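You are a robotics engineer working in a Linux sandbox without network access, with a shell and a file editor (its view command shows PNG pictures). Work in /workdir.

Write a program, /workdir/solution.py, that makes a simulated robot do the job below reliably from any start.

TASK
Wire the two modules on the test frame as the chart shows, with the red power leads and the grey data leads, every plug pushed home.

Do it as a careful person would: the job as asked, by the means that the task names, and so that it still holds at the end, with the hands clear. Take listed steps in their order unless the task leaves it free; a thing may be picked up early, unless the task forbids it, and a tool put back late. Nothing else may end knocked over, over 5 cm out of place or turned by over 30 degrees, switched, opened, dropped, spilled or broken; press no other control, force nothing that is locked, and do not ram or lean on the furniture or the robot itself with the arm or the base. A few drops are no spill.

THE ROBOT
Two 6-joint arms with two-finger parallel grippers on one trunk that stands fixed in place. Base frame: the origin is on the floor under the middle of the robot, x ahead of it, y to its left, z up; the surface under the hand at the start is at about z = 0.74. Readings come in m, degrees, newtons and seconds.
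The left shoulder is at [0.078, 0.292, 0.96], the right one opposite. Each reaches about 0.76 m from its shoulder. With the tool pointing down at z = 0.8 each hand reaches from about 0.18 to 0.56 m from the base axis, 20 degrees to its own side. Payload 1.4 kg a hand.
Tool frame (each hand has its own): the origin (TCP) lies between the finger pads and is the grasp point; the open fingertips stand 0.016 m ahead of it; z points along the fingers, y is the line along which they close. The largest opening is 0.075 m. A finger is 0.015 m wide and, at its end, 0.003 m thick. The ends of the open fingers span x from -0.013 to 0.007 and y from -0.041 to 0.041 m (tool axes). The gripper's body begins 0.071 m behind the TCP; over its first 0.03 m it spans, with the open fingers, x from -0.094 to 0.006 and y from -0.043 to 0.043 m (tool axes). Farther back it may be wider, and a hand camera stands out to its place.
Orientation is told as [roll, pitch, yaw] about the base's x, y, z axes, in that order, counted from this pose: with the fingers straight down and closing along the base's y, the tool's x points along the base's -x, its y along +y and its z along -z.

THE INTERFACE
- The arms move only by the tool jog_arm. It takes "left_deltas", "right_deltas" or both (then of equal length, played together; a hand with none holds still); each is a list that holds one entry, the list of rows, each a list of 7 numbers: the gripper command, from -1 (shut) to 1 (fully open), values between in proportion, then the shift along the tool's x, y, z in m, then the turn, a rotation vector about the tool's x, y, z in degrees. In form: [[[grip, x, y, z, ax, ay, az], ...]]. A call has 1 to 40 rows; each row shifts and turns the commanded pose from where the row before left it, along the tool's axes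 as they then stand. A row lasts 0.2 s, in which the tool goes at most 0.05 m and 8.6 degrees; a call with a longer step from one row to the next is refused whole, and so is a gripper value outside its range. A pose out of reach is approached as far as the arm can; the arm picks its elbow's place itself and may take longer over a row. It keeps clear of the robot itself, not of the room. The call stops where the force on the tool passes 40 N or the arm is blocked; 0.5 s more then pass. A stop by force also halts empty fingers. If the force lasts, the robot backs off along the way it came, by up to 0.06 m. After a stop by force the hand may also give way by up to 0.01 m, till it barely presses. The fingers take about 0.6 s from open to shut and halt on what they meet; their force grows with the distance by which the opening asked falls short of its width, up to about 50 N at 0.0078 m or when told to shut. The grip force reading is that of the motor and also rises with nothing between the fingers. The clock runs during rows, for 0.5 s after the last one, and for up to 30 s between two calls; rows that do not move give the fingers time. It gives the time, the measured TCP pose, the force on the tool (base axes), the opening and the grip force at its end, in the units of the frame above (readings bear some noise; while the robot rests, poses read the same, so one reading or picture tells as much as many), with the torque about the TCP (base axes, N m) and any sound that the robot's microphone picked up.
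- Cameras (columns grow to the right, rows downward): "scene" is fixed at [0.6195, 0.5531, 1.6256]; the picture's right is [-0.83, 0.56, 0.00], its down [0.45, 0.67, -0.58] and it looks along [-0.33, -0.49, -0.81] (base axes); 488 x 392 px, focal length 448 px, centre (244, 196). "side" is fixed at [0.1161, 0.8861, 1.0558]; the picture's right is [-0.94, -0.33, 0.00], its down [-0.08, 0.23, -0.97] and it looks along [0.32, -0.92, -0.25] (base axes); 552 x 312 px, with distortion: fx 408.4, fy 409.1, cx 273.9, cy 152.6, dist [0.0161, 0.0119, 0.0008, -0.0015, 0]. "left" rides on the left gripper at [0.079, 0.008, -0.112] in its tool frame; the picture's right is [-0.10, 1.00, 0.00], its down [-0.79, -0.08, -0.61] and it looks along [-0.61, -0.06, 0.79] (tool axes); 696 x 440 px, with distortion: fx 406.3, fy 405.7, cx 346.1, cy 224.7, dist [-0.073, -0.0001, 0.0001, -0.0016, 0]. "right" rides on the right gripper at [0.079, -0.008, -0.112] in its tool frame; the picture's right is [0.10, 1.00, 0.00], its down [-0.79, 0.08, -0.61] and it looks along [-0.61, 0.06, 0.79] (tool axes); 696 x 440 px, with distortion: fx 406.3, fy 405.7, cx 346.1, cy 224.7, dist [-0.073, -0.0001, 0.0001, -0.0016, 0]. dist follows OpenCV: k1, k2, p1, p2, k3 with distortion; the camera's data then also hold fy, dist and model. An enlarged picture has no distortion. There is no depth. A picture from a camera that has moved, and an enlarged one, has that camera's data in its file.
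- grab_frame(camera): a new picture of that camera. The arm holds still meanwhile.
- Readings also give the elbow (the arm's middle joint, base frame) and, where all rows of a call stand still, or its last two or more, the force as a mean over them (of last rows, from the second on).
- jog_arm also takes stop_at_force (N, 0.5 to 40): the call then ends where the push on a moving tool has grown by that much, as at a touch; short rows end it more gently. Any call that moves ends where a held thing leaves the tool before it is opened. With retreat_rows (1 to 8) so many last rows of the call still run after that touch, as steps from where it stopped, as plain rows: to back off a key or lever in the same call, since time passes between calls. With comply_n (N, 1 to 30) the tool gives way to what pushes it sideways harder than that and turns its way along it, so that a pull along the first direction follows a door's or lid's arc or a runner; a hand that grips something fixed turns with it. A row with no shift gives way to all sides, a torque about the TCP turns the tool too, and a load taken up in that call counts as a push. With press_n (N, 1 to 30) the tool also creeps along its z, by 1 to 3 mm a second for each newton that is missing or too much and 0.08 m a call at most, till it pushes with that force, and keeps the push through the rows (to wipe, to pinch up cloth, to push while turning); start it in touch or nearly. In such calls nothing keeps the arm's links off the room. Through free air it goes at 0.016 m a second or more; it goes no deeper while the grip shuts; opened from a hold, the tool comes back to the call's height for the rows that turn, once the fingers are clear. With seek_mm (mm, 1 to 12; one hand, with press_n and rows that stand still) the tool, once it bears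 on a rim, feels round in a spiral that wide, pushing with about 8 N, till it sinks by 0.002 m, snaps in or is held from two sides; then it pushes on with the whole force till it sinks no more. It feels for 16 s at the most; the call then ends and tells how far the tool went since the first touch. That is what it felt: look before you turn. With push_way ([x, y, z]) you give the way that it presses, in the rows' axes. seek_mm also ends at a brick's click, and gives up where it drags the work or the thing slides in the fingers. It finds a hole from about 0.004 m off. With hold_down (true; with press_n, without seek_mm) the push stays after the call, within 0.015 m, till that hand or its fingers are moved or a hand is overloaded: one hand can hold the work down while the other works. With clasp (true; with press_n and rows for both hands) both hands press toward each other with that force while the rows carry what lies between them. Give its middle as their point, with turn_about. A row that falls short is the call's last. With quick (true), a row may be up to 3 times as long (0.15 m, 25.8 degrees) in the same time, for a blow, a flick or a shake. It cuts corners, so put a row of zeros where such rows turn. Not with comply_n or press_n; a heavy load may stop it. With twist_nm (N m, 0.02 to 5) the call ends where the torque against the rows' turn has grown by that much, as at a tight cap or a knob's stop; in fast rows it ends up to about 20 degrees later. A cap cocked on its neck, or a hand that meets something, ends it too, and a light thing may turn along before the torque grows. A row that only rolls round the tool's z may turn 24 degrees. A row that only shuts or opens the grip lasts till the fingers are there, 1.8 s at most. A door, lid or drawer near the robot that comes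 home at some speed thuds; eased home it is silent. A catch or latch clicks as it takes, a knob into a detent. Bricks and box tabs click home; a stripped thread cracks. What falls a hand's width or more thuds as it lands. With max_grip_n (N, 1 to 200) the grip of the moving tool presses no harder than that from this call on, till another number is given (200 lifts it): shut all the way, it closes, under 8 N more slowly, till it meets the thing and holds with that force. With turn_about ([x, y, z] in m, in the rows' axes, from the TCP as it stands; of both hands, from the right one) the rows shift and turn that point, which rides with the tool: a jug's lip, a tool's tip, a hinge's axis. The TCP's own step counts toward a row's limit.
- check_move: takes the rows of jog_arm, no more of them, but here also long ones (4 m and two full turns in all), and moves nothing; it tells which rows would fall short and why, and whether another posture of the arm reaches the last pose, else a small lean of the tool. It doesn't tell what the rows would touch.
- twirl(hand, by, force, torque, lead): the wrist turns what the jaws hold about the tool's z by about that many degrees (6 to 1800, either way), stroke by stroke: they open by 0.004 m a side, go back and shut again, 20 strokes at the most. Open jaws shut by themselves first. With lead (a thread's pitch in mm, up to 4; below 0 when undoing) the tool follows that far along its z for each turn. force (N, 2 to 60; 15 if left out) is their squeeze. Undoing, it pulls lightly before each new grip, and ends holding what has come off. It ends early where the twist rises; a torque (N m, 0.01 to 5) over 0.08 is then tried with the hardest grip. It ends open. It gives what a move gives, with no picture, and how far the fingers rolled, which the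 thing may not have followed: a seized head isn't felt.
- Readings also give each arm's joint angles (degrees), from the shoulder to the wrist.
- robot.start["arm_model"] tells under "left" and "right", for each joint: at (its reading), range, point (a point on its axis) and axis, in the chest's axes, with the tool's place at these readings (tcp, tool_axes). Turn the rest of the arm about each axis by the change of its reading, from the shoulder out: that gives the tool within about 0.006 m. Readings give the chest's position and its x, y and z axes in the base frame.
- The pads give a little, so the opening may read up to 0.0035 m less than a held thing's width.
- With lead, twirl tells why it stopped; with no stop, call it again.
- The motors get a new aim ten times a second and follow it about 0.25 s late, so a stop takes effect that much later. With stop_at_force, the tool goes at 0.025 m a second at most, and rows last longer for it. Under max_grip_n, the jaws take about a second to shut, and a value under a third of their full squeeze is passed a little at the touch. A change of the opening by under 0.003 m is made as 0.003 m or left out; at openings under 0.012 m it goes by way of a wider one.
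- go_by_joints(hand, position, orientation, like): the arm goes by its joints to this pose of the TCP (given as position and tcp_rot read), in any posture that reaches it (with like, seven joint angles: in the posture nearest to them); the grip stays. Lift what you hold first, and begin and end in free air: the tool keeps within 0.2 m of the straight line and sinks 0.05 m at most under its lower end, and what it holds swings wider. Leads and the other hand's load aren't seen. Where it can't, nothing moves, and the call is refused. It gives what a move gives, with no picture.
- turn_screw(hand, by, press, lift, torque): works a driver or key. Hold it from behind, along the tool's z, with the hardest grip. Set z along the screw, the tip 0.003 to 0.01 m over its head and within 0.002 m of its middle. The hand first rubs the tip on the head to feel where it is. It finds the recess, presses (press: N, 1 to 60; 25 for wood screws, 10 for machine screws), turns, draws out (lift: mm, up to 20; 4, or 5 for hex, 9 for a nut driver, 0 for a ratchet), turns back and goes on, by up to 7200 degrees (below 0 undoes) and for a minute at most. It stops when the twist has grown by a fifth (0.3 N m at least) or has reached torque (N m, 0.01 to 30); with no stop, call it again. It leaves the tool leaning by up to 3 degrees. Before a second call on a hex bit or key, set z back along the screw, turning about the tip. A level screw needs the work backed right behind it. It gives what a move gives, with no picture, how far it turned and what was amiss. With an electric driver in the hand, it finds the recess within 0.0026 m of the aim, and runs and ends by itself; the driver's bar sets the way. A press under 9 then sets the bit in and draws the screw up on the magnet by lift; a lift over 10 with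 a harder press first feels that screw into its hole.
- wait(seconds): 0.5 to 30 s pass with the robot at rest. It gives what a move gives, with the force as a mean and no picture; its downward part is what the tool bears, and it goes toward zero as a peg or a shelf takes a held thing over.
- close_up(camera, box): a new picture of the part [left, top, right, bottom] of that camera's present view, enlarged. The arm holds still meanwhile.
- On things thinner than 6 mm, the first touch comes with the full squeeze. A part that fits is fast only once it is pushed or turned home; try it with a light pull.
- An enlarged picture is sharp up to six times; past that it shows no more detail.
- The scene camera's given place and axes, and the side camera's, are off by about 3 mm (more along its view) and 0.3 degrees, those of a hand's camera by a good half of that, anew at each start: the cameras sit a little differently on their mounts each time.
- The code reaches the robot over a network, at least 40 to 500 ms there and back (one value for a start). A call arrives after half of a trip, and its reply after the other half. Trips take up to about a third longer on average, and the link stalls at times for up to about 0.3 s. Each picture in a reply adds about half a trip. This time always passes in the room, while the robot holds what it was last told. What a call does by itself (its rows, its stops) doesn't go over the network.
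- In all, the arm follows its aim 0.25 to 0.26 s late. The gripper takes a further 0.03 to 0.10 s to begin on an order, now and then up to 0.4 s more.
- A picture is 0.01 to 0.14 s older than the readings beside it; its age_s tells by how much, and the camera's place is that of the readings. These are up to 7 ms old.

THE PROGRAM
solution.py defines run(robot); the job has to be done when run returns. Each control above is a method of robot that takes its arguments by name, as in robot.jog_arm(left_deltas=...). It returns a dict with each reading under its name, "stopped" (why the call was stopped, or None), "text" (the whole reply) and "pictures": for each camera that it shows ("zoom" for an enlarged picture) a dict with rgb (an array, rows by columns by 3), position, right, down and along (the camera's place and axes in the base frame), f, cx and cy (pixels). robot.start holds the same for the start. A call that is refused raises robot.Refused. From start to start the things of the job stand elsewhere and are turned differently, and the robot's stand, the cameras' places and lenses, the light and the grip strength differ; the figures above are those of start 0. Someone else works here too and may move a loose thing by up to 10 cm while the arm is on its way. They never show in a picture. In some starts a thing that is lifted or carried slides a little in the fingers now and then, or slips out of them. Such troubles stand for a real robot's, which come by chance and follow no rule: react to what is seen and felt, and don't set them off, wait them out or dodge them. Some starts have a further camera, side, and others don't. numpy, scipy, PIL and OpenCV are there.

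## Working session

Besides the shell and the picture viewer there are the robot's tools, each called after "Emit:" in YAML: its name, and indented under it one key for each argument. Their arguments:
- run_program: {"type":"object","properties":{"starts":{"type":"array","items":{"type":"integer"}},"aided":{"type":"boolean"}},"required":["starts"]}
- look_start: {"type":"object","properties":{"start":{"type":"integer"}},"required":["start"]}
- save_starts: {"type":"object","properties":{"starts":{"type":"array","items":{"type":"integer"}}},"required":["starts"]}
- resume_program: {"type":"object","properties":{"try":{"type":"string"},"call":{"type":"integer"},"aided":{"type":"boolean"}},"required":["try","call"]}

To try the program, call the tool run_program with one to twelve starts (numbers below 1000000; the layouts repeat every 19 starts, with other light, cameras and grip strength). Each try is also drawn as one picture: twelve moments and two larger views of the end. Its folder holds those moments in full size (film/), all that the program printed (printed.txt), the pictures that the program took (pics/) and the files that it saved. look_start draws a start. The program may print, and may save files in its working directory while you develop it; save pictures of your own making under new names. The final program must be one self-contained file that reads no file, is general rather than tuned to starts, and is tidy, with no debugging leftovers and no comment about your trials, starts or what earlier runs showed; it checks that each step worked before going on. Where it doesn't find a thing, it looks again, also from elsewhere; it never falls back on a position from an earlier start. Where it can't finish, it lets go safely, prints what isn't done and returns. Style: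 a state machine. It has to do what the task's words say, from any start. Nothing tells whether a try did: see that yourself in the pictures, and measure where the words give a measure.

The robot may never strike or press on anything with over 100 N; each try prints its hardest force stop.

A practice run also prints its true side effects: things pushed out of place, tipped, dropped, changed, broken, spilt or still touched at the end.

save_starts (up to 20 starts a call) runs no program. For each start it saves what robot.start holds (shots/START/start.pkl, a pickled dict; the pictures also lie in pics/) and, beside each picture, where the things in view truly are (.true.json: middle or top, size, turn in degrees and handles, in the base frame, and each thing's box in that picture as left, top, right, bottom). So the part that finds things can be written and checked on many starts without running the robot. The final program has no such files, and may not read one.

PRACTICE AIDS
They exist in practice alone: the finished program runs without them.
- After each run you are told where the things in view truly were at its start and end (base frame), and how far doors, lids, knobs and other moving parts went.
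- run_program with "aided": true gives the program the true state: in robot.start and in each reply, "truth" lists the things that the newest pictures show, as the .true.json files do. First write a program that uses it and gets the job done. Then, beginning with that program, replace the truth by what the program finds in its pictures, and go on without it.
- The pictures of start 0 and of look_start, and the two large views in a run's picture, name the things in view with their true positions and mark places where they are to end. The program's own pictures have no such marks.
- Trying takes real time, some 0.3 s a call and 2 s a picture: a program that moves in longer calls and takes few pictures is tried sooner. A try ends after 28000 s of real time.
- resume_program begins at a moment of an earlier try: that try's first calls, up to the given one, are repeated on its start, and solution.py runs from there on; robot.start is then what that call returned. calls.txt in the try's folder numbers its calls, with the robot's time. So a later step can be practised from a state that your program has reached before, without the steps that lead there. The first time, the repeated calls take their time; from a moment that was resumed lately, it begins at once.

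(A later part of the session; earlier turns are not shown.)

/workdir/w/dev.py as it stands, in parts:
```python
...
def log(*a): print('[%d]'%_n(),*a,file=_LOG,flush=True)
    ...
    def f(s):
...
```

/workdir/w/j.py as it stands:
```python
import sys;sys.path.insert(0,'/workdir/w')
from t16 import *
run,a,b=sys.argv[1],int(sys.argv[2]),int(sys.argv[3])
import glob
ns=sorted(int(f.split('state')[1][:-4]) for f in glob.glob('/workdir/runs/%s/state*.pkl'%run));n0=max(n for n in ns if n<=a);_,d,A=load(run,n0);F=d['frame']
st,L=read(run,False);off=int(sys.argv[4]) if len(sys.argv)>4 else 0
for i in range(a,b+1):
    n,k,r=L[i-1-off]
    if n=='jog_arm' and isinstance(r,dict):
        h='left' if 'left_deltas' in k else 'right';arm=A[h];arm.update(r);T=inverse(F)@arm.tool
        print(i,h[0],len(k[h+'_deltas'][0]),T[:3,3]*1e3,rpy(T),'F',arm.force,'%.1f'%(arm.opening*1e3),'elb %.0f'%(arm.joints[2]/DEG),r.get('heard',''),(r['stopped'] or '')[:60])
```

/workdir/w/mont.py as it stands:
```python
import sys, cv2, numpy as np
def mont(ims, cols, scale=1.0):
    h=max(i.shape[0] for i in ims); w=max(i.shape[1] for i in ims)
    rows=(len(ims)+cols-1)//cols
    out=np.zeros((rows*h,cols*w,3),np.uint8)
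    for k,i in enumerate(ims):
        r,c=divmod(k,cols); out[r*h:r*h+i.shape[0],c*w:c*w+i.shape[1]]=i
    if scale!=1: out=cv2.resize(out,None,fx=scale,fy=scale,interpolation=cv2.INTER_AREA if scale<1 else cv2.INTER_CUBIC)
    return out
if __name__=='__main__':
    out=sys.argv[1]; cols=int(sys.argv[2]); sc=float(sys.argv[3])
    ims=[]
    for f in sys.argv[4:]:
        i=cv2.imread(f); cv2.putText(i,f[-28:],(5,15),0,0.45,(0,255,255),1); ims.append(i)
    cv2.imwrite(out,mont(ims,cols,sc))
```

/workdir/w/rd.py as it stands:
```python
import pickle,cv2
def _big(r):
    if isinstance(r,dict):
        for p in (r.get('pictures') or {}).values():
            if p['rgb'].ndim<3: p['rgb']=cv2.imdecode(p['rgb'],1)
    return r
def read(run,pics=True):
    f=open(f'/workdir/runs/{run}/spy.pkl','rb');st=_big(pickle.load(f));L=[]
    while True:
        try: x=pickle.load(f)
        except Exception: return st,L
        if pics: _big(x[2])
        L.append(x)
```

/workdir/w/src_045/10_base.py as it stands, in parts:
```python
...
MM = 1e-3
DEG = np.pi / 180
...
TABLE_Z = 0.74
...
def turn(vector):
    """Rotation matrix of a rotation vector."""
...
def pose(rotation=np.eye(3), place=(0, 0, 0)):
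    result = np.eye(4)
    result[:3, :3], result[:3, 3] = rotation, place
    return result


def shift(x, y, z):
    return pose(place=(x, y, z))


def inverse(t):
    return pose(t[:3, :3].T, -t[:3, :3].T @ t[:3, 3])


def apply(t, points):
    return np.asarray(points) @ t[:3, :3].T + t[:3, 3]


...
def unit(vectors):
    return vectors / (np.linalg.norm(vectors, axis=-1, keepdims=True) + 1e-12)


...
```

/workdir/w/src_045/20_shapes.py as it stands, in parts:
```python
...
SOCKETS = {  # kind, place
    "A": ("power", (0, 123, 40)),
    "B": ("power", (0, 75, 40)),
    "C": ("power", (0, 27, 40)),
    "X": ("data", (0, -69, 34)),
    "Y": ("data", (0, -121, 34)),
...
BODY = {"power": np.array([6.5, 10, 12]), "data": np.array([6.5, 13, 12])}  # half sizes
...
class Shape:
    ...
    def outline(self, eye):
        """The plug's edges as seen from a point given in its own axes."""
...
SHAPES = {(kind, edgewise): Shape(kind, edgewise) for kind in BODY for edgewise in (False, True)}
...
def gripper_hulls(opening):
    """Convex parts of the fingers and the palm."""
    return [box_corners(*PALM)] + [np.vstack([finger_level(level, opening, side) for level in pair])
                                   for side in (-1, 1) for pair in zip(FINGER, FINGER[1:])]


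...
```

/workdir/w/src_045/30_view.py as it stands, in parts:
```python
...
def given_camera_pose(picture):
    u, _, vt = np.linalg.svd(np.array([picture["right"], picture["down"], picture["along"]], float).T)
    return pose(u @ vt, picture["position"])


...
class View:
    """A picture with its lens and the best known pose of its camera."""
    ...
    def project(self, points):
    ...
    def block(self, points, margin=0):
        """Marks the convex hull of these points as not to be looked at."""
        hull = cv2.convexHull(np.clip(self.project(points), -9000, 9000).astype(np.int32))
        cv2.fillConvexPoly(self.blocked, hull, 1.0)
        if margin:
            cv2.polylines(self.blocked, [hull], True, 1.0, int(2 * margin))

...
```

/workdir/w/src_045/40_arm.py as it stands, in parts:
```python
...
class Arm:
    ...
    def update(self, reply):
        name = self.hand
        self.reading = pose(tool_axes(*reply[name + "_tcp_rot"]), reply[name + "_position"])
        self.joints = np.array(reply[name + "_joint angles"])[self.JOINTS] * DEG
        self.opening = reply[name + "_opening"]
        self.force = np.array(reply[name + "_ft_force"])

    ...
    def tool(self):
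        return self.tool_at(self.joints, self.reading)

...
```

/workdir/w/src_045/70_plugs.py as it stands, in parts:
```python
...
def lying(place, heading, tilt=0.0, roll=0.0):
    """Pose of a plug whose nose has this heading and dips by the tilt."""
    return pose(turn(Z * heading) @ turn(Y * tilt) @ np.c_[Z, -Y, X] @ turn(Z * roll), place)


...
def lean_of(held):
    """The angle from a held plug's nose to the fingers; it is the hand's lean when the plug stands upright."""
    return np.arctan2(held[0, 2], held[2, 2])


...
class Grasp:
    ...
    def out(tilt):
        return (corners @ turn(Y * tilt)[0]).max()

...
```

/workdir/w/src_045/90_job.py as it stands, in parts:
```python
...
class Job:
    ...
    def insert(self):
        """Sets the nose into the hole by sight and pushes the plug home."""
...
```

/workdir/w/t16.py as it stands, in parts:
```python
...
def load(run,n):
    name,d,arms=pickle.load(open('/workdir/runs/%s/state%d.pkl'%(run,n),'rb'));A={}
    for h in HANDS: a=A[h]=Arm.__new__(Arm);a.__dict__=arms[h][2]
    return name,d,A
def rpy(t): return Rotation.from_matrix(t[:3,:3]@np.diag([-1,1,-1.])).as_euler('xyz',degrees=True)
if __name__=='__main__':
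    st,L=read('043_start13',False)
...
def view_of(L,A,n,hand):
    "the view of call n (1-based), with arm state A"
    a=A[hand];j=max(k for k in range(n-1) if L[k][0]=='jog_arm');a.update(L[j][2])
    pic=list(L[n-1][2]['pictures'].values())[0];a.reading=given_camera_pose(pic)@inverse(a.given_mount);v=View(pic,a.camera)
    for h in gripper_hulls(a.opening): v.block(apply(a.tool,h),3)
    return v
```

View /workdir/w/a.png

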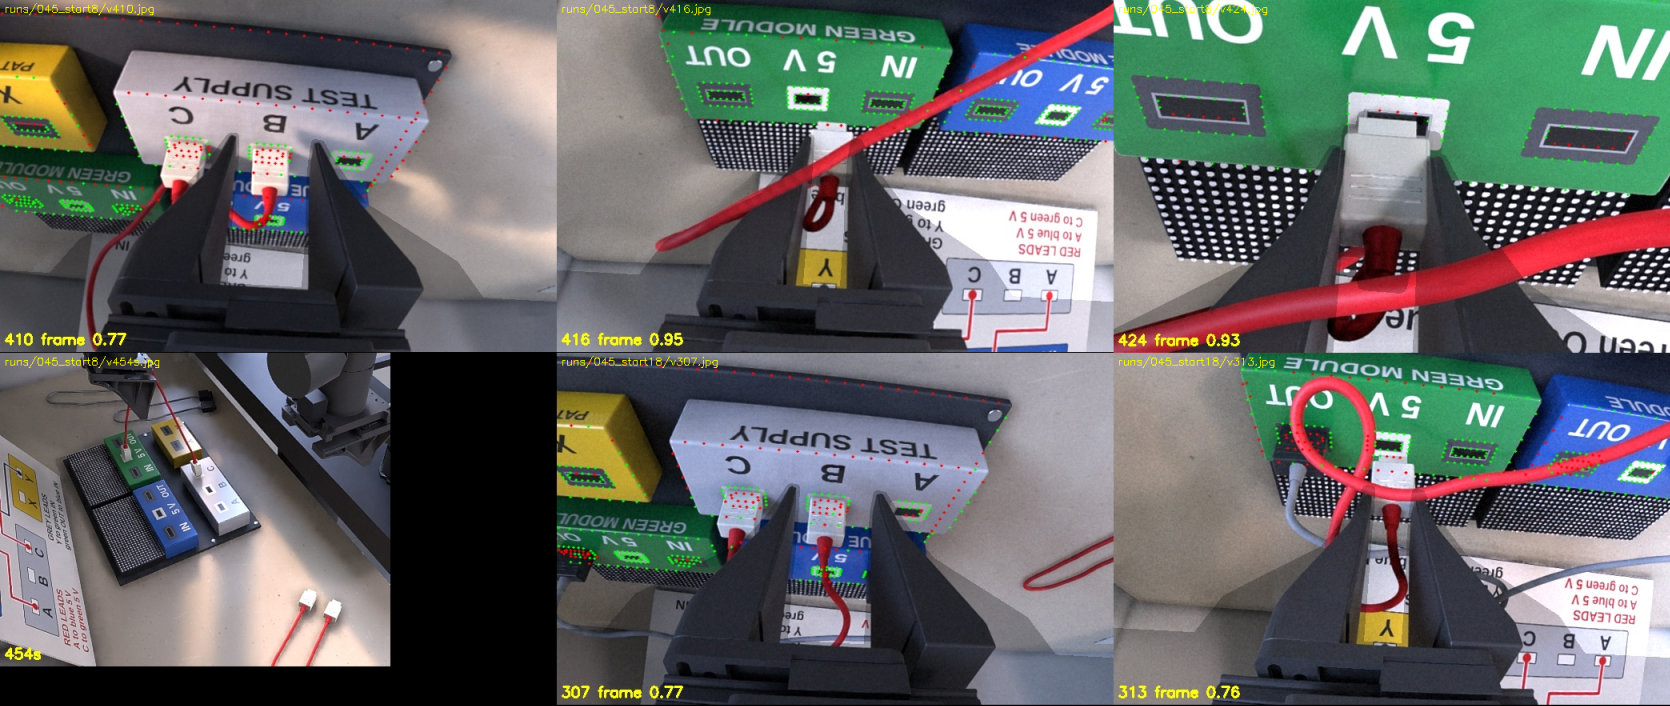

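```bash
cd /workdir; R=runs/045_start13; awk -F'[][]' '$2>=507 && $2<=592' $R/log.txt | grep -E 'frame|miss' | cut -c1-120; python3 w/j.py 045_start13 514 564 | cut -c1-130; python3 w/mont.py w/a.png 3 0.8 $R/v522.jpg $R/v538.jpg $R/v545.jpg $R/v558.jpg $R/v566.jpg $R/v572.jpg
```

```text
[509]   frame [ 0.   0.1  0.1 -0.9  0.3 -0.1] 0.70 153 0.2s
[522]   frame [ 0.3 -0.1  0.4 -0.8  3.3  1. ] 0.59 110 0.3s
[538]   frame [ 0.2  0.   0.3 -0.5  1.6  0.2] 0.59 83 0.3s
[545]   frame [-0.   0.1 -0.1  0.  -0.5 -0.7] 0.59 119 0.2s
[558]   frame [ 0.1 -0.   0.1 -0.1  0.5  0.4] 0.65 94 0.2s
[566]   frame [-0.1 -0.1 -0.3  0.6 -1.3 -0.6] 0.74 32 0.3s
[566]   miss [ -0.    0.3  -0.2  -1.2   1.7 -10.8] [ 1.9  1.6 -0.1]
[569]   frame [-0.1 -0.  -0.3  0.4 -1.3 -0.6] 0.72 32 0.3s
[569]   miss [ -0.2  -0.2  -0.2  -1.3   1.6 -12.5] [-5.8 -4.1  1.2]
[572]   frame [-0.1  0.  -0.3  0.5 -1.5 -0.6] 0.68 29 0.3s
[572]   miss [ -0.1  -0.1  -0.2   0.3   0.3 -11.7] [-2.8 -0.3  0.8]
[575]   frame [-0.1  0.6 -0.3 -0.4 -1.5 -2.7] 0.51 16 0.3s
[575]   miss [ 0.5 -1.1  0.   0.2  0.3 -6.5] [-9.1 -1.7 15.8]
[577]   frame [-0.   0.6 -0.1 -1.3 -0.6 -2.4] 0.71 25 0.2s
[577]   miss [-0.4 -2.6  0.3 -6.3  2.9 -6.7] [-6.6 -3.1 11.6]
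[581]   frame [-0.  -0.  -0.4  0.7 -1.2 -0.6] 0.57 21 0.3s
[581]   miss [ 0.8  1.3 -0.5  4.2 -2.8 -7.3] [-2.1 -1.4 -0.2]
[584]   frame [-0.1 -0.  -0.2  0.5 -0.9 -0.6] 0.71 29 0.2s
[584]   miss [ -0.1  -0.8   0.7  -4.2   0.1 -11.2] [-1.6 -2.3  0.7]
[587]   frame [-0.1 -0.  -0.  -0.2 -0.2 -0.6] 0.73 31 0.3s
[587]   miss [ -0.2  -0.4  -0.   -2.6   0.1 -12.2] [-4.  -3.5  1.5]
[590]   frame [ 0.   0.6 -0.3 -0.6 -1.  -2.5] 0.59 22 0.3s
[590]   miss [ 0.6 -1.4 -0.2 -2.8  0.2 -6.6] [-10.6  -3.8  14.7]
[592]   frame [ 0.1  0.6 -0.1 -1.6 -0.5 -2.5] 0.69 25 0.2s
[592]   miss [  0.3  -3.5   0.5 -10.1   1.4  -6.8] [-5.8 -2.7 12.6]
514 r 9 [  64.5 -283.5   40.6] [ 0.4 30.  85.8] F [-1.   0.3  1.5] 37.9 elb 77  
516 r 5 [  61.3 -284.3   21.8] [ 1.2 31.  85.8] F [0.2 0.  0.8] 37.9 elb 76  
517 r 2 [  66.5 -283.1   19.1] [ 1.1 30.9 85.7] F [-4.3 -0.7  1.4] 37.9 elb 74  
518 r 3 [  66.7 -283.2   18.9] [ 1.2 31.2 85.8] F [-3.6 -2.2  1.8] 25.2 elb 74  
519 r 3 [  66.1 -282.9   41.7] [ 1.4 31.3 85.9] F [ 0.4  0.8 -1.2] 25.2 elb 74  
521 r 20 [ 20.9 -89.3  76.1] [ -4.7 -44.8   2.4] F [ 0.9 -1.5 -1.2] 25.2 elb 123  
523 r 6 [ 29.6 -83.6  52.4] [ -5.3 -47.1   2.4] F [-3.6 -5.7 14.6] 25.2 elb 123  
524 r 5 [ 30.1 -83.6  52.2] [ -5.1 -47.3   2.5] F [-4.7 -5.8 14.9] 25.7 elb 124  
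525 r 7 [ 32.1 -82.1  47.1] [ -5.2 -48.1   2.5] F [-7.3 -9.2 26.7] 25.7 elb 124  
526 r 6 [ 28.4 -77.9  49.4] [ -0.6 -48.1   0.3] F [ -4.1 -14.2  23.7] 25.7 elb 126  
527 r 6 [ 20.4 -75.1  43.8] [ -1.2 -36.9   3.1] F [ -0.5 -13.3  23.4] 25.7 elb 117  
528 r 5 [ 21.5 -73.   39.4] [  1.1 -28.    0.5] F [  1.5 -15.5  19. ] 25.7 elb 109  
529 r 5 [ 22.3 -72.5  40. ] [  0.9 -19.4   0.4] F [  4.1 -15.7  10.3] 25.7 elb 98  
530 r 5 [ 22.8 -72.8  40. ] [  0.7 -11.    0.8] F [  5.3 -13.3   9.4] 25.7 elb 88  
531 r 5 [ 24.  -73.1  40.9] [ 0.7 -2.1  1.5] F [  4.1 -12.4   6.9] 25.7 elb 74  
532 r 5 [ 25.8 -73.3  40.7] [0.5 5.7 0.8] F [  2.3 -12.7   9.1] 25.7 elb 60  
533 r 2 [ 26.5 -73.1  42.9] [0.8 5.9 0.4] F [12.5 -7.   3.5] 25.7 elb 60  
534 r 3 [ 28.9 -71.8  39.1] [1.5 6.9 3. ] F [ -1.4 -15.3  19.3] 25.9 elb 56  
535 r 5 [ 28.6 -71.4  39.3] [1.4 7.  2.7] F [  7.7 -13.1  19.8] 25.2 elb 56  
536 r 6 [ 19.6 -65.   71.3] [ 5.8 10.4  5.8] F [ 4.3 -5.3 -2.2] 25.0 elb 51  
537 r 18 [ 57.  -28.   89.4] [  5.1 -57.1  -7.1] F [-2.9 -3.5  1. ] 25.0 elb 117  
540 r 3 [ 48.1 -25.4  72. ] [  3.3 -60.   -3.3] F [ 0.4 -0.2 -1.9] 25.0 elb 122  
542 r 3 [ 68.  -30.6  73.1] [  0.8 -59.2  -1.2] F [-2.3 -2.2  0.4] 25.0 elb 117  
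544 r 14 [ 30.4 -71.1  90.9] [ 0.7 -5.8  0.1] F [-2.9 -2.2 -0.1] 25.0 elb 73  
546 r 7 [ 24.5 -75.   57.9] [-0.1 -4.7 -0.1] F [-1.5 -1.1  3.2] 25.0 elb 77  
547 r 5 [ 25.  -75.3  57.5] [ 0.  -4.7 -0.2] F [-2.4 -0.9  1.7] 25.9 elb 77  
548 r 4 [ 25.8 -73.9  49.2] [-0.  -4.8 -0.1] F [3.8 1.7 7. ] 25.9 elb 77  
549 r 2 [ 25.7 -74.1  48.7] [-0.1 -4.8  0.1] F [ 4.1  2.  10.4] 25.9 elb 77  
550 r 2 [ 25.1 -74.   47.9] [ 0.2 -5.  -0. ] F [ 5.2  2.8 15.7] 25.9 elb 78  
551 r 3 [ 25.3 -74.1  46.9] [ 0.5  0.5 -0.2] F [ 0.2 -0.1 17.8] 25.9 elb 69  
552 r 3 [ 26.  -74.2  45.4] [ 0.2  5.9 -0.1] F [ 4.3  0.3 20. ] 25.9 elb 59  
553 r 1 [ 25.6 -74.4  44.4] [ 0.1  6.  -0.1] F [ 2.9 -0.7 22.1] 25.9 elb 59  
554 r 2 [ 27.9 -73.9  47.1] [ 0.3  6.  -0.1] F [-2.8 -2.5 10.8] 25.9 elb 58  
555 r 5 [ 28.1 -74.1  47.2] [ 0.3  6.  -0.1] F [-0.3  0.  11.4] 25.2 elb 58  
556 r 6 [ 29.  -73.7  82.7] [-0.2  6.9  0.3] F [-1.  -0.5 -2.1] 25.2 elb 51  
557 r 16 [ 62.  -41.6  83.9] [ -2.2 -53.7   2.2] F [ 4.6  3.8 -3.4] 25.2 elb 115  
560 r 3 [ 56.5 -35.3  68.7] [  0.2 -56.2   0.6] F [0.8 0.9 2.1] 25.2 elb 119  
562 r 3 [ 76.4 -33.9  69.9] [ -0.3 -55.5   1.4] F [-3.  -2.2  0.2] 25.2 elb 114  
564 r 4 [ 79.6 -33.9  66.5] [  0.3 -40.5  -0.5] F [-7.2 -3.6  1.4] 25.2 elb 98  
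```

View /workdir/w/a.png

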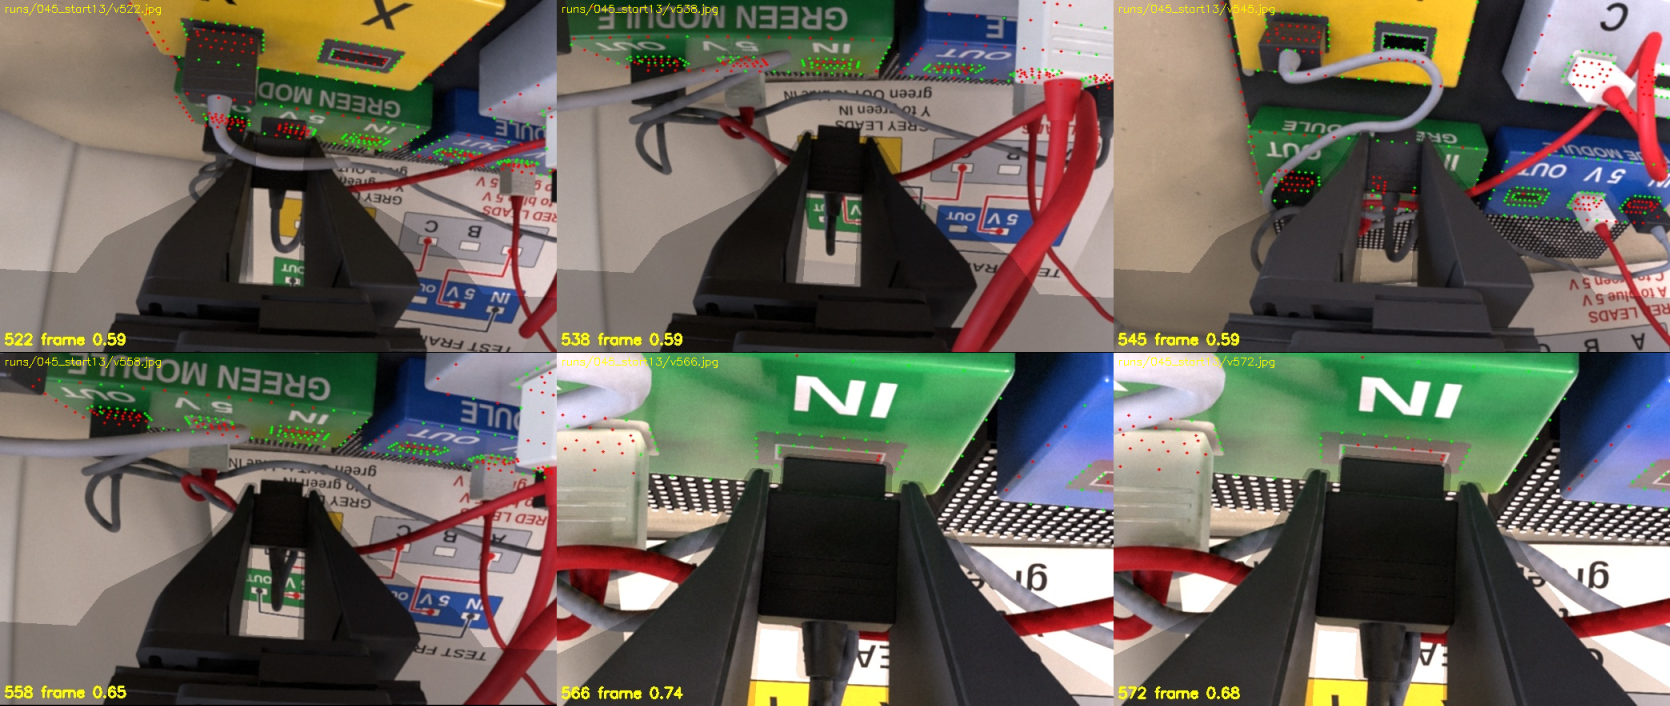

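```bash
cd /workdir; cat > w/hl.py <<'EOF'
import sys,re,glob
for d in sorted(glob.glob('/workdir/runs/%s_start*'%sys.argv[1])):
    L=open(d+'/log.txt').read().split('\n');state='';out=[]
    for i,l in enumerate(L):
        m=re.match(r'\[(\d+)\] (\w+) ',l)
        if m: state=m.group(2)
        if 'held lean' in l and state==sys.argv[2]:
            p=L[i-1];m=re.search(r'\] \[\s*(\S+)\s+(\S+)\s+(\S+)\s*\] (\S+) (\d+) \S+ true (.)\[(.*)\] yaw (\S+) tilt (\S+)',p)
            if not m: print('??',p);continue
            e=[float(x) for x in m.group(7).split()];lean=float(l.split('lean')[1].split()[0])
            out.append('%s%s L%.0f s%s/%s e(%.0f,%.0f,%.0f) t%.0f/%s'%(m.group(6),l.split(']')[0][1:],lean,m.group(4)[1:],m.group(5),*e,90-float(m.group(2)),m.group(9)))
    print(d.split('start')[1],' | '.join(out))
EOF
python3 w/hl.py 045 present
```

```text
0 d76 L18 s.78/62 e(-2,8,3) t2/2 | d76 L18 s.78/62 e(-2,8,2) t2/2 | d133 L20 s.86/70 e(1,7,1) t5/3 | d158 L22 s.86/66 e(-0,4,2) t2/2 | p213 L25 s.84/63 e(-1,5,2) t5/6 | p287 L6 s.91/63 e(0,5,1) t14/14 | p309 L27 s.80/50 e(1,6,2) t6/7 | p362 L17 s.79/58 e(-1,4,2) t9/9 | p362 L17 s.81/59 e(-1,4,2) t9/9 | p414 L11 s.90/63 e(-0,5,2) t9/8 | d466 L30 s.91/74 e(-0,6,2) t8/8 | d514 L21 s.84/76 e(1,6,2) t4/5
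11 d74 L11 s.87/71 e(-4,-1,1) t10/8 | d127 L24 s.89/73 e(-7,-2,3) t4/5 | d143 L23 s.93/76 e(-9,-2,4) t1/1 | d159 L20 s.89/73 e(-6,-2,3) t4/1 | d202 L21 s.77/61 e(-6,-3,2) t1/1 | d202 L21 s.76/60 e(-6,-3,3) t1/1 | p260 L14 s.88/63 e(-4,-3,1) t10/10 | p317 L5 s.85/60 e(-3,-3,-0) t13/11 | p342 L20 s.88/53 e(1,0,-2) t1/4 | p359 L19 s.84/51 e(2,-1,-3) t2/4 | p379 L21 s.90/57 e(-4,-1,1) t2/5 | p447 L20 s.92/63 e(-3,-4,1) t1/2 | p522 L12 s.92/43 e(-3,-1,1) t8/9 | d569 L15 s.88/76 e(-4,-1,1) t10/9 | d620 L19 s.87/73 e(-3,-1,2) t8/7
13 d75 L16 s.70/59 e(-0,-1,2) t5/3 | d75 L16 s.72/60 e(-0,-1,1) t5/3 | d124 L15 s.79/66 e(-2,-3,2) t4/3 | d124 L15 s.78/65 e(-2,-3,2) t4/3 | d149 L19 s.61/50 e(-0,-5,2) t2/1 | d149 L19 s.62/50 e(-0,-5,2) t2/1 | p214 L9 s.93/67 e(-1,-3,1) t13/11 | p267 L7 s.69/48 e(1,-3,-1) t15/13 | p267 L-3 s.63/38 e(4,-3,-5) t25/13 | p292 L18 s.86/51 e(4,0,-2) t2/3 | p312 L21 s.88/53 e(1,-1,-0) t3/5 | p360 L14 s.88/64 e(-2,-4,2) t9/8 | p420 L10 s.78/55 e(-1,-4,2) t12/11 | p420 L10 s.77/55 e(-1,-4,2) t12/11 | d481 L14 s.88/74 e(-3,-2,3) t9/10 | d543 L46 s.93/85 e(-9,-2,1) t13/17 | d563 L41 s.74/70 e(-8,-2,2) t15/14 | d563 L67 s.78/56 e(-12,-2,3) t12/14
15 d81 L27 s.90/75 e(3,6,3) t5/6 | d144 L16 s.85/71 e(-0,2,3) t2/2 | d208 L20 s.82/65 e(-3,2,3) t0/1 | p262 L11 s.89/62 e(-2,0,1) t12/11 | p311 L7 s.83/57 e(-0,-0,-0) t13/11 | p349 L29 s.80/52 e(6,6,0) t1/2 | p349 L22 s.62/38 e(6,6,-2) t7/2 | p436 L18 s.82/62 e(-4,2,2) t1/0 | p502 L11 s.83/57 e(-4,-0,2) t11/11 | d549 L14 s.84/70 e(2,3,3) t6/6 | d597 L26 s.77/74 e(1,4,1) t5/4 | d597 L28 s.72/70 e(3,5,1) t3/4
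16 d78 L18 s.92/73 e(-1,4,2) t0/0 | d127 L24 s.90/76 e(-3,4,3) t3/4 | p191 L12 s.91/63 e(-1,2,1) t9/8 | p321 L21 s.81/60 e(-3,1,2) t5/4 | p373 L10 s.88/61 e(-1,2,1) t13/13 | d420 L21 s.83/68 e(-0,4,1) t2/0 | d465 L21 s.95/78 e(-2,4,3) t3/2
18 d80 L13 s.72/60 e(-9,5,1) t7/4 | d80 L23 s.69/59 e(0,6,-5) t3/4 | d144 L16 s.92/75 e(-10,6,2) t5/4 | d169 L34 s.82/68 e(-6,1,2) t1/1 | p228 L19 s.85/67 e(-8,3,2) t4/4 | p293 L8 s.83/60 e(-11,4,3) t14/16 | p318 L2 s.73/57 e(-11,3,-13) t18/1 | p318 L20 s.66/56 e(-12,5,4) t0/1 | p337 L-16 s.69/34 e(-19,5,-2) t21/19 | p337 L-7 s.81/50 e(-6,5,-12) t13/19 | p359 L-8 s.71/42 e(-13,4,-3) t18/98 | p359 L22 s.70/57 e(-5,4,-3) t14/98 | p376 L29 s.73/62 e(-4,4,0) t7/89 | p376 L88 s.72/51 e(-8,4,-4) t66/89 | p441 L27 s.87/58 e(-10,5,3) t10/11 | p486 L20 s.81/61 e(-8,1,2) t7/6 | p533 L8 s.86/61 e(-7,4,2) t10/10 | d583 L20 s.92/77 e(-11,6,2) t0/1
2 d74 L27 s.84/72 e(-2,-4,3) t6/6 | d128 L33 s.93/86 e(-3,-5,2) t1/0 | p196 L17 s.93/66 e(-1,-7,0) t3/2 | p249 L10 s.80/54 e(-2,-7,0) t10/10 | p249 L10 s.80/54 e(-1,-7,0) t10/10 | p274 L22 s.76/48 e(-2,-5,2) t3/3 | p274 L22 s.81/51 e(-2,-5,2) t3/3 | p320 L12 s.94/65 e(-2,-8,2) t7/5 | p373 L10 s.83/60 e(-3,-8,2) t9/9 | d430 L14 s.92/76 e(-2,-5,2) t2/2 | d483 L14 s.75/63 e(0,-4,1) t6/4 | d483 L14 s.77/65 e(0,-4,1) t6/4
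5 d90 L15 s.68/56 e(3,-0,1) t4/2 | d90 L14 s.69/57 e(3,-0,1) t4/2 | d144 L44 s.75/68 e(0,-0,2) t7/3 | d144 L44 s.71/60 e(0,-0,2) t8/3 | d163 L27 s.76/68 e(1,-2,2) t10/7 | d163 L27 s.74/66 e(1,-2,2) t10/7 | p220 L19 s.84/60 e(4,-2,-0) t4/2 | p282 L6 s.73/51 e(3,-2,-0) t14/13 | p282 L6 s.73/51 e(3,-2,-0) t14/13 | p309 L21 s.88/54 e(6,0,-2) t1/3 | p322 L22 s.80/49 e(2,-1,1) t1/3 | p370 L15 s.77/54 e(4,-3,-1) t8/7 | p370 L14 s.76/54 e(4,-3,-1) t8/7 | p429 L13 s.80/57 e(1,-2,2) t9/8 | d483 L17 s.67/56 e(1,-2,3) t3/3 | d483 L15 s.67/56 e(2,-1,2) t5/3 | d534 L24 s.78/64 e(1,-0,3) t4/5 | d534 L24 s.79/65 e(1,-0,3) t4/5
6 d77 L13 s.84/69 e(-6,2,2) t8/7 | d133 L16 s.92/75 e(-5,2,2) t7/7 | d185 L34 s.96/76 e(-4,-2,2) t1/0 | p238 L13 s.88/65 e(-4,-1,2) t7/6 | p290 L4 s.83/59 e(-0,1,-2) t14/11 | p317 L18 s.84/51 e(-1,2,-1) t2/1 | p331 L19 s.84/51 e(-3,2,0) t1/3 | p385 L15 s.93/73 e(-2,-2,1) t10/8 | p445 L5 s.94/67 e(-1,-1,1) t13/12 | d492 L11 s.73/61 e(-4,2,1) t8/6 | d492 L11 s.78/65 e(-4,2,1) t8/6 | d537 L15 s.86/72 e(-4,1,2) t7/7
8 p277 L14 s.82/57 e(-5,1,2) t6/5 | p331 L3 s.70/49 e(-2,1,-1) t16/14 | p331 L-4 s.73/46 e(1,0,-6) t23/14 | p353 L10 s.52/38 e(-3,1,-0) t14/69 | p353 L62 s.97/67 e(-4,1,1) t66/69 | p377 L8 s.91/52 e(-0,0,-1) t14/12 | p393 L8 s.95/55 e(-2,1,-0) t0/2 | p421 L18 s.82/52 e(-1,1,-1) t2/1 | p496 L9 s.83/58 e(-4,-0,2) t11/10 | p547 L11 s.84/57 e(-4,1,1) t9/8 | d595 L20 s.91/75 e(-4,2,2) t2/1
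```

```bash
cd /workdir; cat > w/e4.py <<'EOF'
import sys;sys.path.insert(0,'/workdir/w')
from t16 import *
from mont import mont
run='045_start13';st,L=read(run);ims=[]
for n0,n,tilt in ((513,520,None),(536,543,17),(556,563,14),(474,481,10)):
    _,d,A=load(run,max(k for k in (511,520,536,556,474) if k<=n0));v=view_of(L,A,n,'right');a=A['right']
    T=min((t for t in L[n-1][2]['truth'] if 'plug' in t['name']),key=lambda t:np.linalg.norm(np.array(t['centre'])-a.tool[:3,3]))
    F=d['frame'];print(n,T,F[:3,3])
    c=np.array(T['centre'])-np.array([-1,-2.5,1])*MM
    h=inverse(a.tool)@pose(place=c);print('centre in hand',h[:3,3]*1e3)
    im=np.clip(255*(v.rgb[:,:,::-1]/255)**.45,0,255).astype(np.uint8).copy()
    S=SHAPES['data',False]
    lean={520:62,543:42,563:41,481:13}[n]
    P=a.tool@pose(turn(Y*lean*DEG),h[:3,3]*(1,0,1))@shift(0,0,.001)
    for p in v.project(apply(P,S.outline(apply(inverse(P),v.eye))[:,:3])): cv2.circle(im,tuple(map(int,p)),1,(0,255,0),-1)
    ims.append(im)
cv2.imwrite('w/a.png',mont(ims,2))
EOF
python3 w/e4.py
```

```text
520 {'name': 'data plug', 'centre': [0.49, -0.293, 0.77], 'size': [0.026, 0.013, 0.042], 'yaw': 175.0, 'tilt': 95, 'foot_top_z': [0.761, 0.778]} [ 0.4 -0.   0.7]
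centre in hand [-5.7 -1.5 11.5]
543 {'name': 'data plug', 'centre': [0.503, -0.04, 0.817], 'size': [0.026, 0.013, 0.042], 'yaw': 90.0, 'tilt': 17, 'foot_top_z': [0.795, 0.84]} [ 0.4 -0.   0.7]
centre in hand [-9.7  1.1 10.7]
563 {'name': 'data plug', 'centre': [0.511, -0.043, 0.814], 'size': [0.026, 0.013, 0.042], 'yaw': 91.0, 'tilt': 14, 'foot_top_z': [0.792, 0.836]} [ 0.4 -0.   0.7]
centre in hand [-10.6   0.9   9.2]
481 {'name': 'data plug', 'centre': [0.417, -0.131, 0.813], 'size': [0.026, 0.013, 0.042], 'yaw': 90.0, 'tilt': 10, 'foot_top_z': [0.79, 0.836]} [ 0.4 -0.   0.7]
centre in hand [-4.5  1.1 16.8]
```

View /workdir/w/a.png

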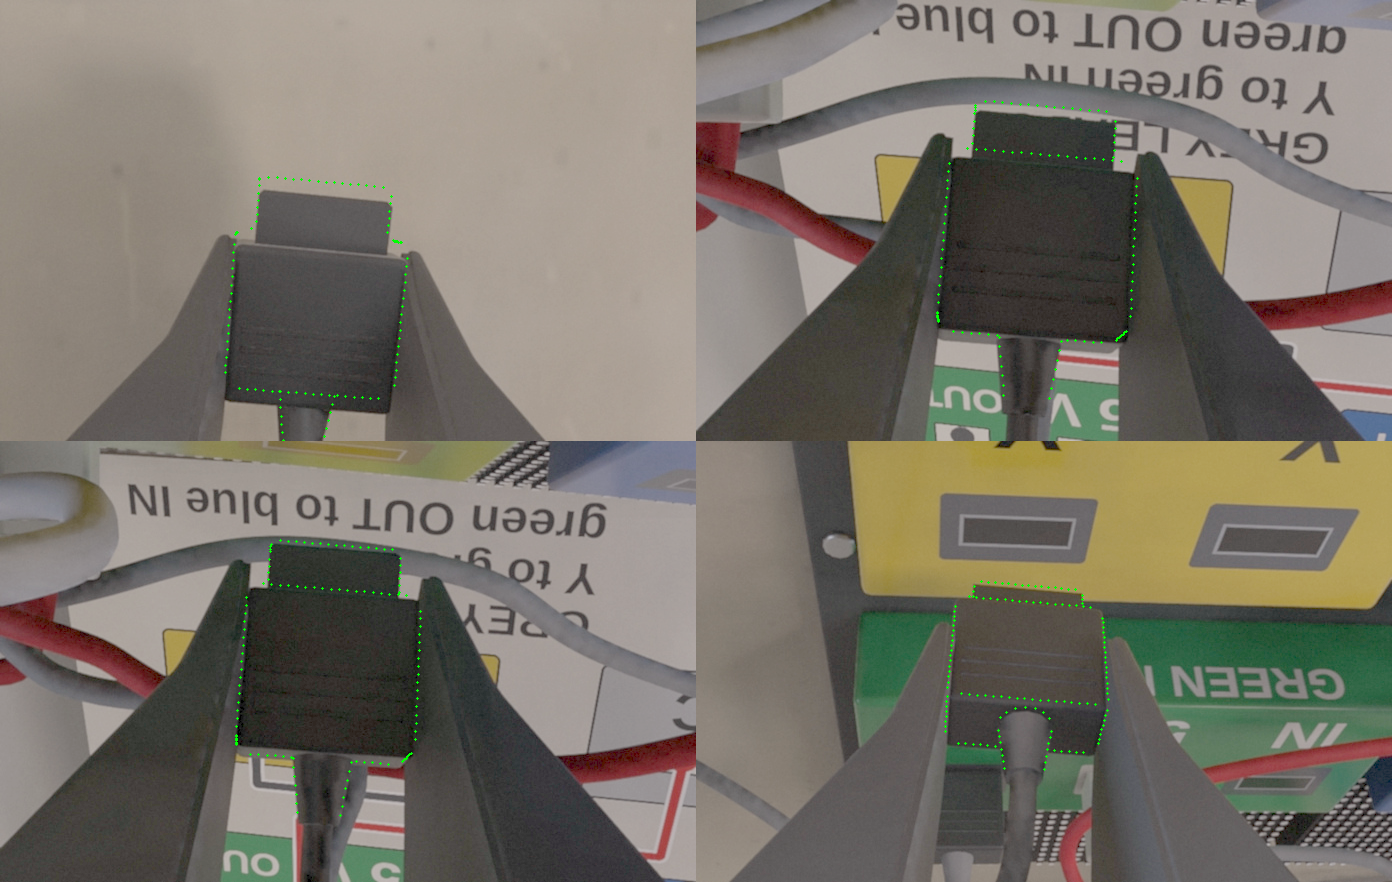

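```bash
cd /workdir; cat > w/pr.py <<'EOF'
import sys,re,glob;sys.path.insert(0,'/workdir/w')
from t16 import *
only=len(sys.argv)>2
for d in sorted(glob.glob('/workdir/runs/%s_start*'%sys.argv[1])):
    run=d.split('/')[-1];st,L=read(run,False);lines=open(d+'/log.txt').read().split('\n')
    k=int(run.split('start')[1])
    seq=[];org=None
    # true frame origin from a seated plug
    for l in lines:
        m=re.match(r'\[(\d+)\] insert (\w+) (.*)',l)
        if m: seq.append([m.group(3),lean,[]])
        if 'held lean' in l: lean=float(l.split('lean')[1].split()[0]) if 'held' not in prev and ' plug' in prev and not ('held lean' in prev2) else lean
        m=re.match(r'\[(\d+)\]   miss \[(.*?)\]',l)
        if m: seq[-1][2].append((int(m.group(1)),np.array(m.group(2).split(),float)))
        prev2,prev=(prev if 'prev' in dir() else ''),l
    _,dd,_=load(run,max(int(f.split('state')[1][:-4]) for f in glob.glob(d+'/state*.pkl')));F=dd['frame']
    ox=min((.322,.372,.422),key=lambda x:abs(x-F[0,3]));oy=min(np.arange(-.16,.1,.05),key=lambda y:abs(y-F[1,3]))
    for s,lean,ms in seq:
        out=[];c=np.array(SOCKETS[s][1])+(ox*1e3,oy*1e3,753)
        for j,(n,m) in enumerate(ms):
            pressed=any(x[0]=='jog_arm' and len(list(x[1].values())[0][0])==10 for x in L[n-3:n-1])
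            T=[t for t in L[n-1][2].get('truth',[]) if 'plug' in t['name']]
            if not T: continue
            t=min(T,key=lambda t:np.linalg.norm(np.array(t['centre'])*1e3-c));e=np.array(t['centre'])*1e3-c
            nxt=j+1<len(ms) and any(x[0]=='jog_arm' and len(list(x[1].values())[0][0])==10 for x in L[n:n+1])
            if pressed or nxt: out.append('%s(%.1f,%.1f,%.1f|%.0f,%.0f,%.0f t%d)'%('P' if pressed else 'a',-m[3],m[4],-m[5],*e,t['tilt']))
        if not only or len(out)>2: print(k,s,'L%.0f'%lean,' '.join(out))
EOF
python3 w/pr.py 045 1
```

```text
0 green IN L21 a(2.2,-0.2,12.2|2,-0,13 t2) P(2.7,0.1,8.0|2,-0,8 t2) a(2.7,0.7,12.7|3,1,13 t1) P(3.1,1.0,7.9|3,1,8 t1) a(0.4,-0.3,8.7|0,-0,9 t0) P(0.3,0.1,0.1|0,-0,0 t1)
11 X L24 a(0.4,0.3,11.3|-2,-0,13 t1) P(0.9,0.5,6.2|-2,-0,8 t0) P(2.5,0.5,4.3|-1,-0,6 t2)
11 X L23 a(0.3,0.2,10.3|-4,-0,14 t0) P(0.3,0.0,4.6|-5,-1,8 t0) P(4.2,0.5,3.1|-1,-0,6 t2)
11 X L20 a(0.2,1.0,10.8|-2,1,13 t3) P(0.9,1.5,5.7|-1,1,8 t3) P(3.1,1.2,5.0|1,1,7 t2) a(1.6,0.1,11.4|-1,-0,14 t2) P(2.3,0.3,-2.0|0,-0,0 t1)
13 blue IN L19 a(0.6,-0.8,11.5|0,-1,12 t2) P(3.2,-1.3,7.4|2,-2,8 t1) a(0.3,0.3,10.0|0,-0,11 t2) P(1.2,0.3,-0.3|1,-0,0 t2)
13 Y L14 a(1.2,0.5,12.4|-1,-0,15 t1) P(4.5,0.9,5.7|1,1,8 t3) P(4.5,0.9,5.7|1,1,8 t3) a(1.2,-0.3,12.0|-1,-1,14 t1) P(2.4,-0.1,-1.9|0,-0,0 t1)
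13 green IN L41 a(-0.3,0.3,11.7|-7,-1,13 t1) P(-0.2,0.3,6.5|-8,-0,8 t1) P(6.3,2.9,6.7|-2,2,8 t2) a(2.6,0.1,12.2|-4,-1,14 t1) P(2.8,0.2,6.6|-5,-1,8 t0) P(10.1,1.4,6.8|2,1,8 t2) a(3.0,0.7,11.9|-4,-0,13 t1) P(3.4,1.1,6.5|-4,-0,8 t1) P(9.5,2.2,6.7|1,1,8 t2) a(3.1,0.7,13.4|-4,-0,15 t1) P(3.3,0.9,6.6|-5,-0,8 t1)
15 X L16 a(1.1,0.7,11.2|-1,1,13 t0) P(5.3,1.0,5.8|2,1,8 t1) P(5.5,1.1,5.7|2,1,8 t2) a(1.0,-0.6,12.2|-1,-1,14 t1) P(1.1,-0.8,5.8|-2,-1,8 t1) P(1.2,-0.8,5.8|-2,-1,8 t1) a(-0.3,-0.3,9.8|-3,-0,12 t1) P(0.8,0.1,5.6|-2,-0,8 t1) P(0.9,0.1,5.6|-2,-0,8 t0) a(2.9,-0.6,10.9|0,-1,13 t1) P(2.8,-0.1,-1.8|0,-0,0 t1)
15 C L7 a(2.2,-0.3,12.0|3,0,10 t1) P(2.4,0.2,9.3|3,0,8 t1) a(1.1,-0.2,11.9|2,0,10 t1) P(0.8,0.2,1.9|1,0,0 t3)
15 green 5 V L29 a(0.4,-0.0,10.6|3,-0,9 t2) P(1.2,0.4,9.7|4,1,8 t2) a(-0.3,0.6,11.2|3,1,9 t2) P(0.5,0.9,9.6|3,1,8 t1) a(3.2,-0.2,12.0|6,-0,10 t2) P(3.2,-0.3,9.7|5,-0,8 t2) a(-0.8,-0.5,12.0|2,-0,10 t3) P(-1.8,-0.4,1.8|0,-0,0 t2)
15 blue 5 V L18 a(-0.0,-0.3,11.3|-2,-1,13 t0) P(0.6,-0.6,6.5|-2,-1,8 t0) P(2.7,0.4,-3.9|0,0,0 t0)
18 green 5 V L-16 a(29.1,5.3,4.7|19,4,-2 t68) P(36.5,6.1,-4.0|24,5,-6 t92) P(37.0,6.1,-4.1|24,5,-6 t92)
18 green 5 V L-8 a(1.0,-0.3,11.6|6,-1,8 t84) P(-3.3,-1.8,-4.0|2,-2,-6 t90) P(-5.9,-2.6,-3.9|-2,-3,-6 t91)
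18 green 5 V L29 a(1.6,0.5,13.0|6,0,13 t83) P(-5.8,-2.4,-6.8|-2,-3,-6 t88) P(-12.6,-3.5,-6.7|-8,-4,-6 t90)
18 Y L20 a(1.0,0.4,12.4|-1,1,13 t1) P(1.3,-0.1,3.7|-1,0,5 t1) P(1.4,-0.1,-1.1|0,0,0 t1)
2 blue IN L33 a(0.1,0.1,11.2|-2,0,12 t0) P(-0.1,-0.3,6.9|-3,0,8 t1) a(3.0,-0.7,12.4|1,-1,13 t1) P(2.9,-0.2,-1.2|0,0,0 t0)
2 green IN L14 a(1.3,-0.9,11.6|2,-1,10 t2) P(2.1,-0.6,9.1|3,0,8 t2) a(-0.5,-0.2,11.6|0,0,10 t5) P(0.5,-0.6,2.7|1,0,2 t5) P(0.4,-0.7,1.7|1,0,1 t4)
5 B L19 a(1.1,-0.6,10.7|2,-1,9 t1) P(1.6,-1.0,9.5|3,-1,8 t1) a(0.5,0.1,12.4|1,-0,10 t4) P(0.1,-0.1,1.9|1,-0,0 t3)
5 C L6 a(0.9,-0.2,11.2|2,-0,10 t1) P(0.9,-0.4,5.8|1,1,4 t3) P(0.5,-0.5,2.0|1,-0,0 t3)
5 green IN L24 a(1.0,0.2,11.5|-1,-0,13 t1) P(4.5,-11.1,6.9|2,-10,8 t2) a(0.2,0.3,10.5|-1,-0,12 t1) P(1.8,0.1,-1.3|0,-0,0 t0)
6 X L16 a(0.3,0.6,10.4|-1,1,11 t1) P(3.7,1.3,6.8|2,1,8 t0) P(3.7,1.3,6.8|2,1,8 t0) a(-0.3,-0.7,12.1|-2,-1,13 t1) P(3.5,0.3,6.7|2,0,8 t1) P(3.5,0.3,6.6|2,0,8 t1) a(1.1,0.3,11.0|0,0,12 t2) P(1.8,0.1,-1.0|0,0,0 t1)
6 C L4 a(0.9,0.2,11.4|2,0,8 t6) P(1.1,0.4,4.1|2,0,2 t5) P(-0.5,0.2,1.9|1,0,0 t3)
6 green IN L15 a(0.3,-0.0,11.7|0,0,12 t1) P(3.6,-9.4,7.7|3,-9,8 t1) a(-0.6,0.9,11.5|-1,1,12 t1) P(0.5,1.5,7.4|0,1,8 t1) a(2.0,-0.8,11.9|1,0,12 t1) P(1.7,-0.5,-0.0|1,0,0 t2)
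8 C L3 a(-2.1,0.5,14.2|0,0,8 t9) P(22.5,0.5,-5.1|16,0,0 t51) P(20.4,2.1,-9.1|14,2,-1 t66)
8 green 5 V L18 a(0.7,-0.6,10.8|2,-1,9 t3) P(0.4,-0.8,9.5|2,-1,8 t2) a(1.9,0.0,10.3|4,-1,9 t3) P(2.1,0.2,9.8|4,-1,8 t3) a(0.5,0.1,11.5|2,-1,10 t3) P(-1.0,0.9,2.0|1,-0,0 t3)
```

```bash
cd /workdir; tail -2 runs/045_start6/calls.txt | cut -c1-200; cat > w/hb.py <<'EOF'
# extracts the in-hand sightings of a run: views, prior, truth
import sys,re,glob;sys.path.insert(0,'/workdir/w')
from t16 import *
def true_frame(L,F):
    ds=[]
    for n,k,r in L:
        if isinstance(r,dict) and r.get('pictures'):
            for t in r.get('truth') or []:
                if 'plug' in t['name'] and t.get('tilt',9)<2:
                    for kind,p in SOCKETS.values():
                        d=np.array(t['centre'])-(np.array(p)+(0,0,13))*MM
                        if np.linalg.norm(d-F[:3,3])<.018 and abs(d[2]-TABLE_Z)<.0005: ds.append(d)
    return pose(place=np.mean(ds,0)*(1,1,0)+TABLE_Z*Z)
if __name__=='__main__':
  out=[]
  for dd in sorted(glob.glob('/workdir/runs/%s_start*'%sys.argv[1])):
    run=dd.split('/')[-1];st,L=read(run,False);lines=open(dd+'/log.txt').read().split('\n')
    ns=sorted(int(f.split('state')[1][:-4]) for f in glob.glob(dd+'/state*.pkl'))
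    Ft=true_frame(L,load(run,ns[-1])[1]['frame']);state='';seen=set();prevstate=''
    for i,l in enumerate(lines):
        m=re.match(r'\[(\d+)\] (\w+) (\w+)',l)
        if m: prevstate,state,hand,n0=state,m.group(2),m.group(3),int(m.group(1))
        if 'held lean' in l:
            n=int(l[1:l.index(']')])
            if n in seen: continue
            seen.add(n)
            _,d,A=load(run,max(k for k in ns if k<=n0));F=d['frame'];prior=d['held'];shape=d['shape']
            if state=='present':
                if n in ns: A=load(run,n)[2]
                calls=(n-4,n-2,n)
            else:
                if n not in ns: continue
                _,d,A=load(run,n);shape=d['shape'];calls=(n,)
                if shape[2]: continue
                j=max(j for j in range(i) if lines[j].startswith('[%d]   plug'%(n-5)))
                g=re.findall(r'\[([-\d. ]+)\]',lines[j]);p=np.array(g[1].split(),float);at=np.array(g[2].split(),float)*DEG
                at[2]=(at[2]+np.pi/2)%np.pi-np.pi/2
                a=A[hand];a.update(L[n-3][2]);prior=inverse(a.tool)@lying(apply(F,p*MM),*at)
            pics=[]
            for c in calls:
                pic=dict(list(L[c-1][2]['pictures'].values())[0]);pics.append(pic)
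            a=A[hand];a.update(L[n-2][2]);a.reading=given_camera_pose(pics[-1])@inverse(a.given_mount)
            T=[t for t in L[n-1][2]['truth'] if 'plug' in t['name']]
            M=F@inverse(Ft);t=min(T,key=lambda t:np.linalg.norm(apply(M,t['centre'])-a.tool[:3,3]))
            c=apply(inverse(a.tool),apply(M,t['centre']))
            pitch=np.degrees(np.arcsin((a.tool[:3,:3].T@-Z)[0]));leans=[pitch+t['tilt'],pitch-t['tilt']]
            out.append(dict(run=run,n=n,state=state,after=prevstate,pics=pics,camera=a.camera,tool=a.tool,opening=a.opening,prior=prior,shape=shape[1:],centre=c,leans=leans,hand=hand))
  pickle.dump(out,open('/workdir/w/held_%s.pkl'%sys.argv[1],'wb'));print(len(out))
EOF
python3 w/hb.py 045
cat > w/hb2.py <<'EOF'
import sys;sys.path.insert(0,'/workdir/w')
from t16 import *
D=pickle.load(open('/workdir/w/held_045.pkl','rb'))
def blended(s,block=True):
    P=[{**p,'rgb':cv2.imdecode(p['rgb'],1)} for p in s['pics']];v=View(P[-1],s['camera'])
    v.rgb=(np.max if s['shape'][0]=='data' else np.min)([np.float32(p['rgb']) for p in P],axis=0)
    if block:
        for h in gripper_hulls(s['opening']): v.block(apply(s['tool'],h),3)
    return v
def err(s,H):
    lean=lean_of(H)/DEG;dl=min((lean-l for l in s['leans']),key=abs)
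    e=(apply(H,(0,0,-.001))-s['centre'])*1e3;sight=unit(s['centre']-apply(inverse(s['tool']),s['camera'][:3,3]))
    return dl,e@sight,np.cross(sight,e)[1]
if __name__=='__main__':
    for key in ('take','pivot','unplug'):
      for kind in BODY:
        E=np.array([err(s,s['prior']) for s in D if key in(s['state'],s['after']) and s['shape'][0]==kind and (key=='take')==(s['state']=='take')])
        print('prior',key,kind,len(E),np.median(E,0),E.std(0),np.abs(E).max(0))
EOF
python3 w/hb2.py
```

```text
566 974.3 s jog_arm
567 974.6 s close_up
184
prior take power 40 [ 0.1 -0.3 -1.4] [2.3 0.6 0.9] [5.1 1.6 3. ]
prior take data 38 [-0.7  0.8 -1.4] [2.5 0.7 2.1] [ 8.8  2.3 10. ]
prior pivot power 41 [ 7.3  0.8 -4.3] [8.  1.5 1.5] [15.7  4.6  6.3]
prior pivot data 38 [ 3.6  3.5 -1.3] [4.9 3.  1.6] [16.7 19.   4. ]
prior unplug power 9 [ 1.7 -1.   0.9] [2.2 2.2 2.9] [5.2 7.7 7.6]
prior unplug data 6 [0.8 0.2 1.1] [0.6 0.6 0.5] [1.9 1.1 2. ]
```

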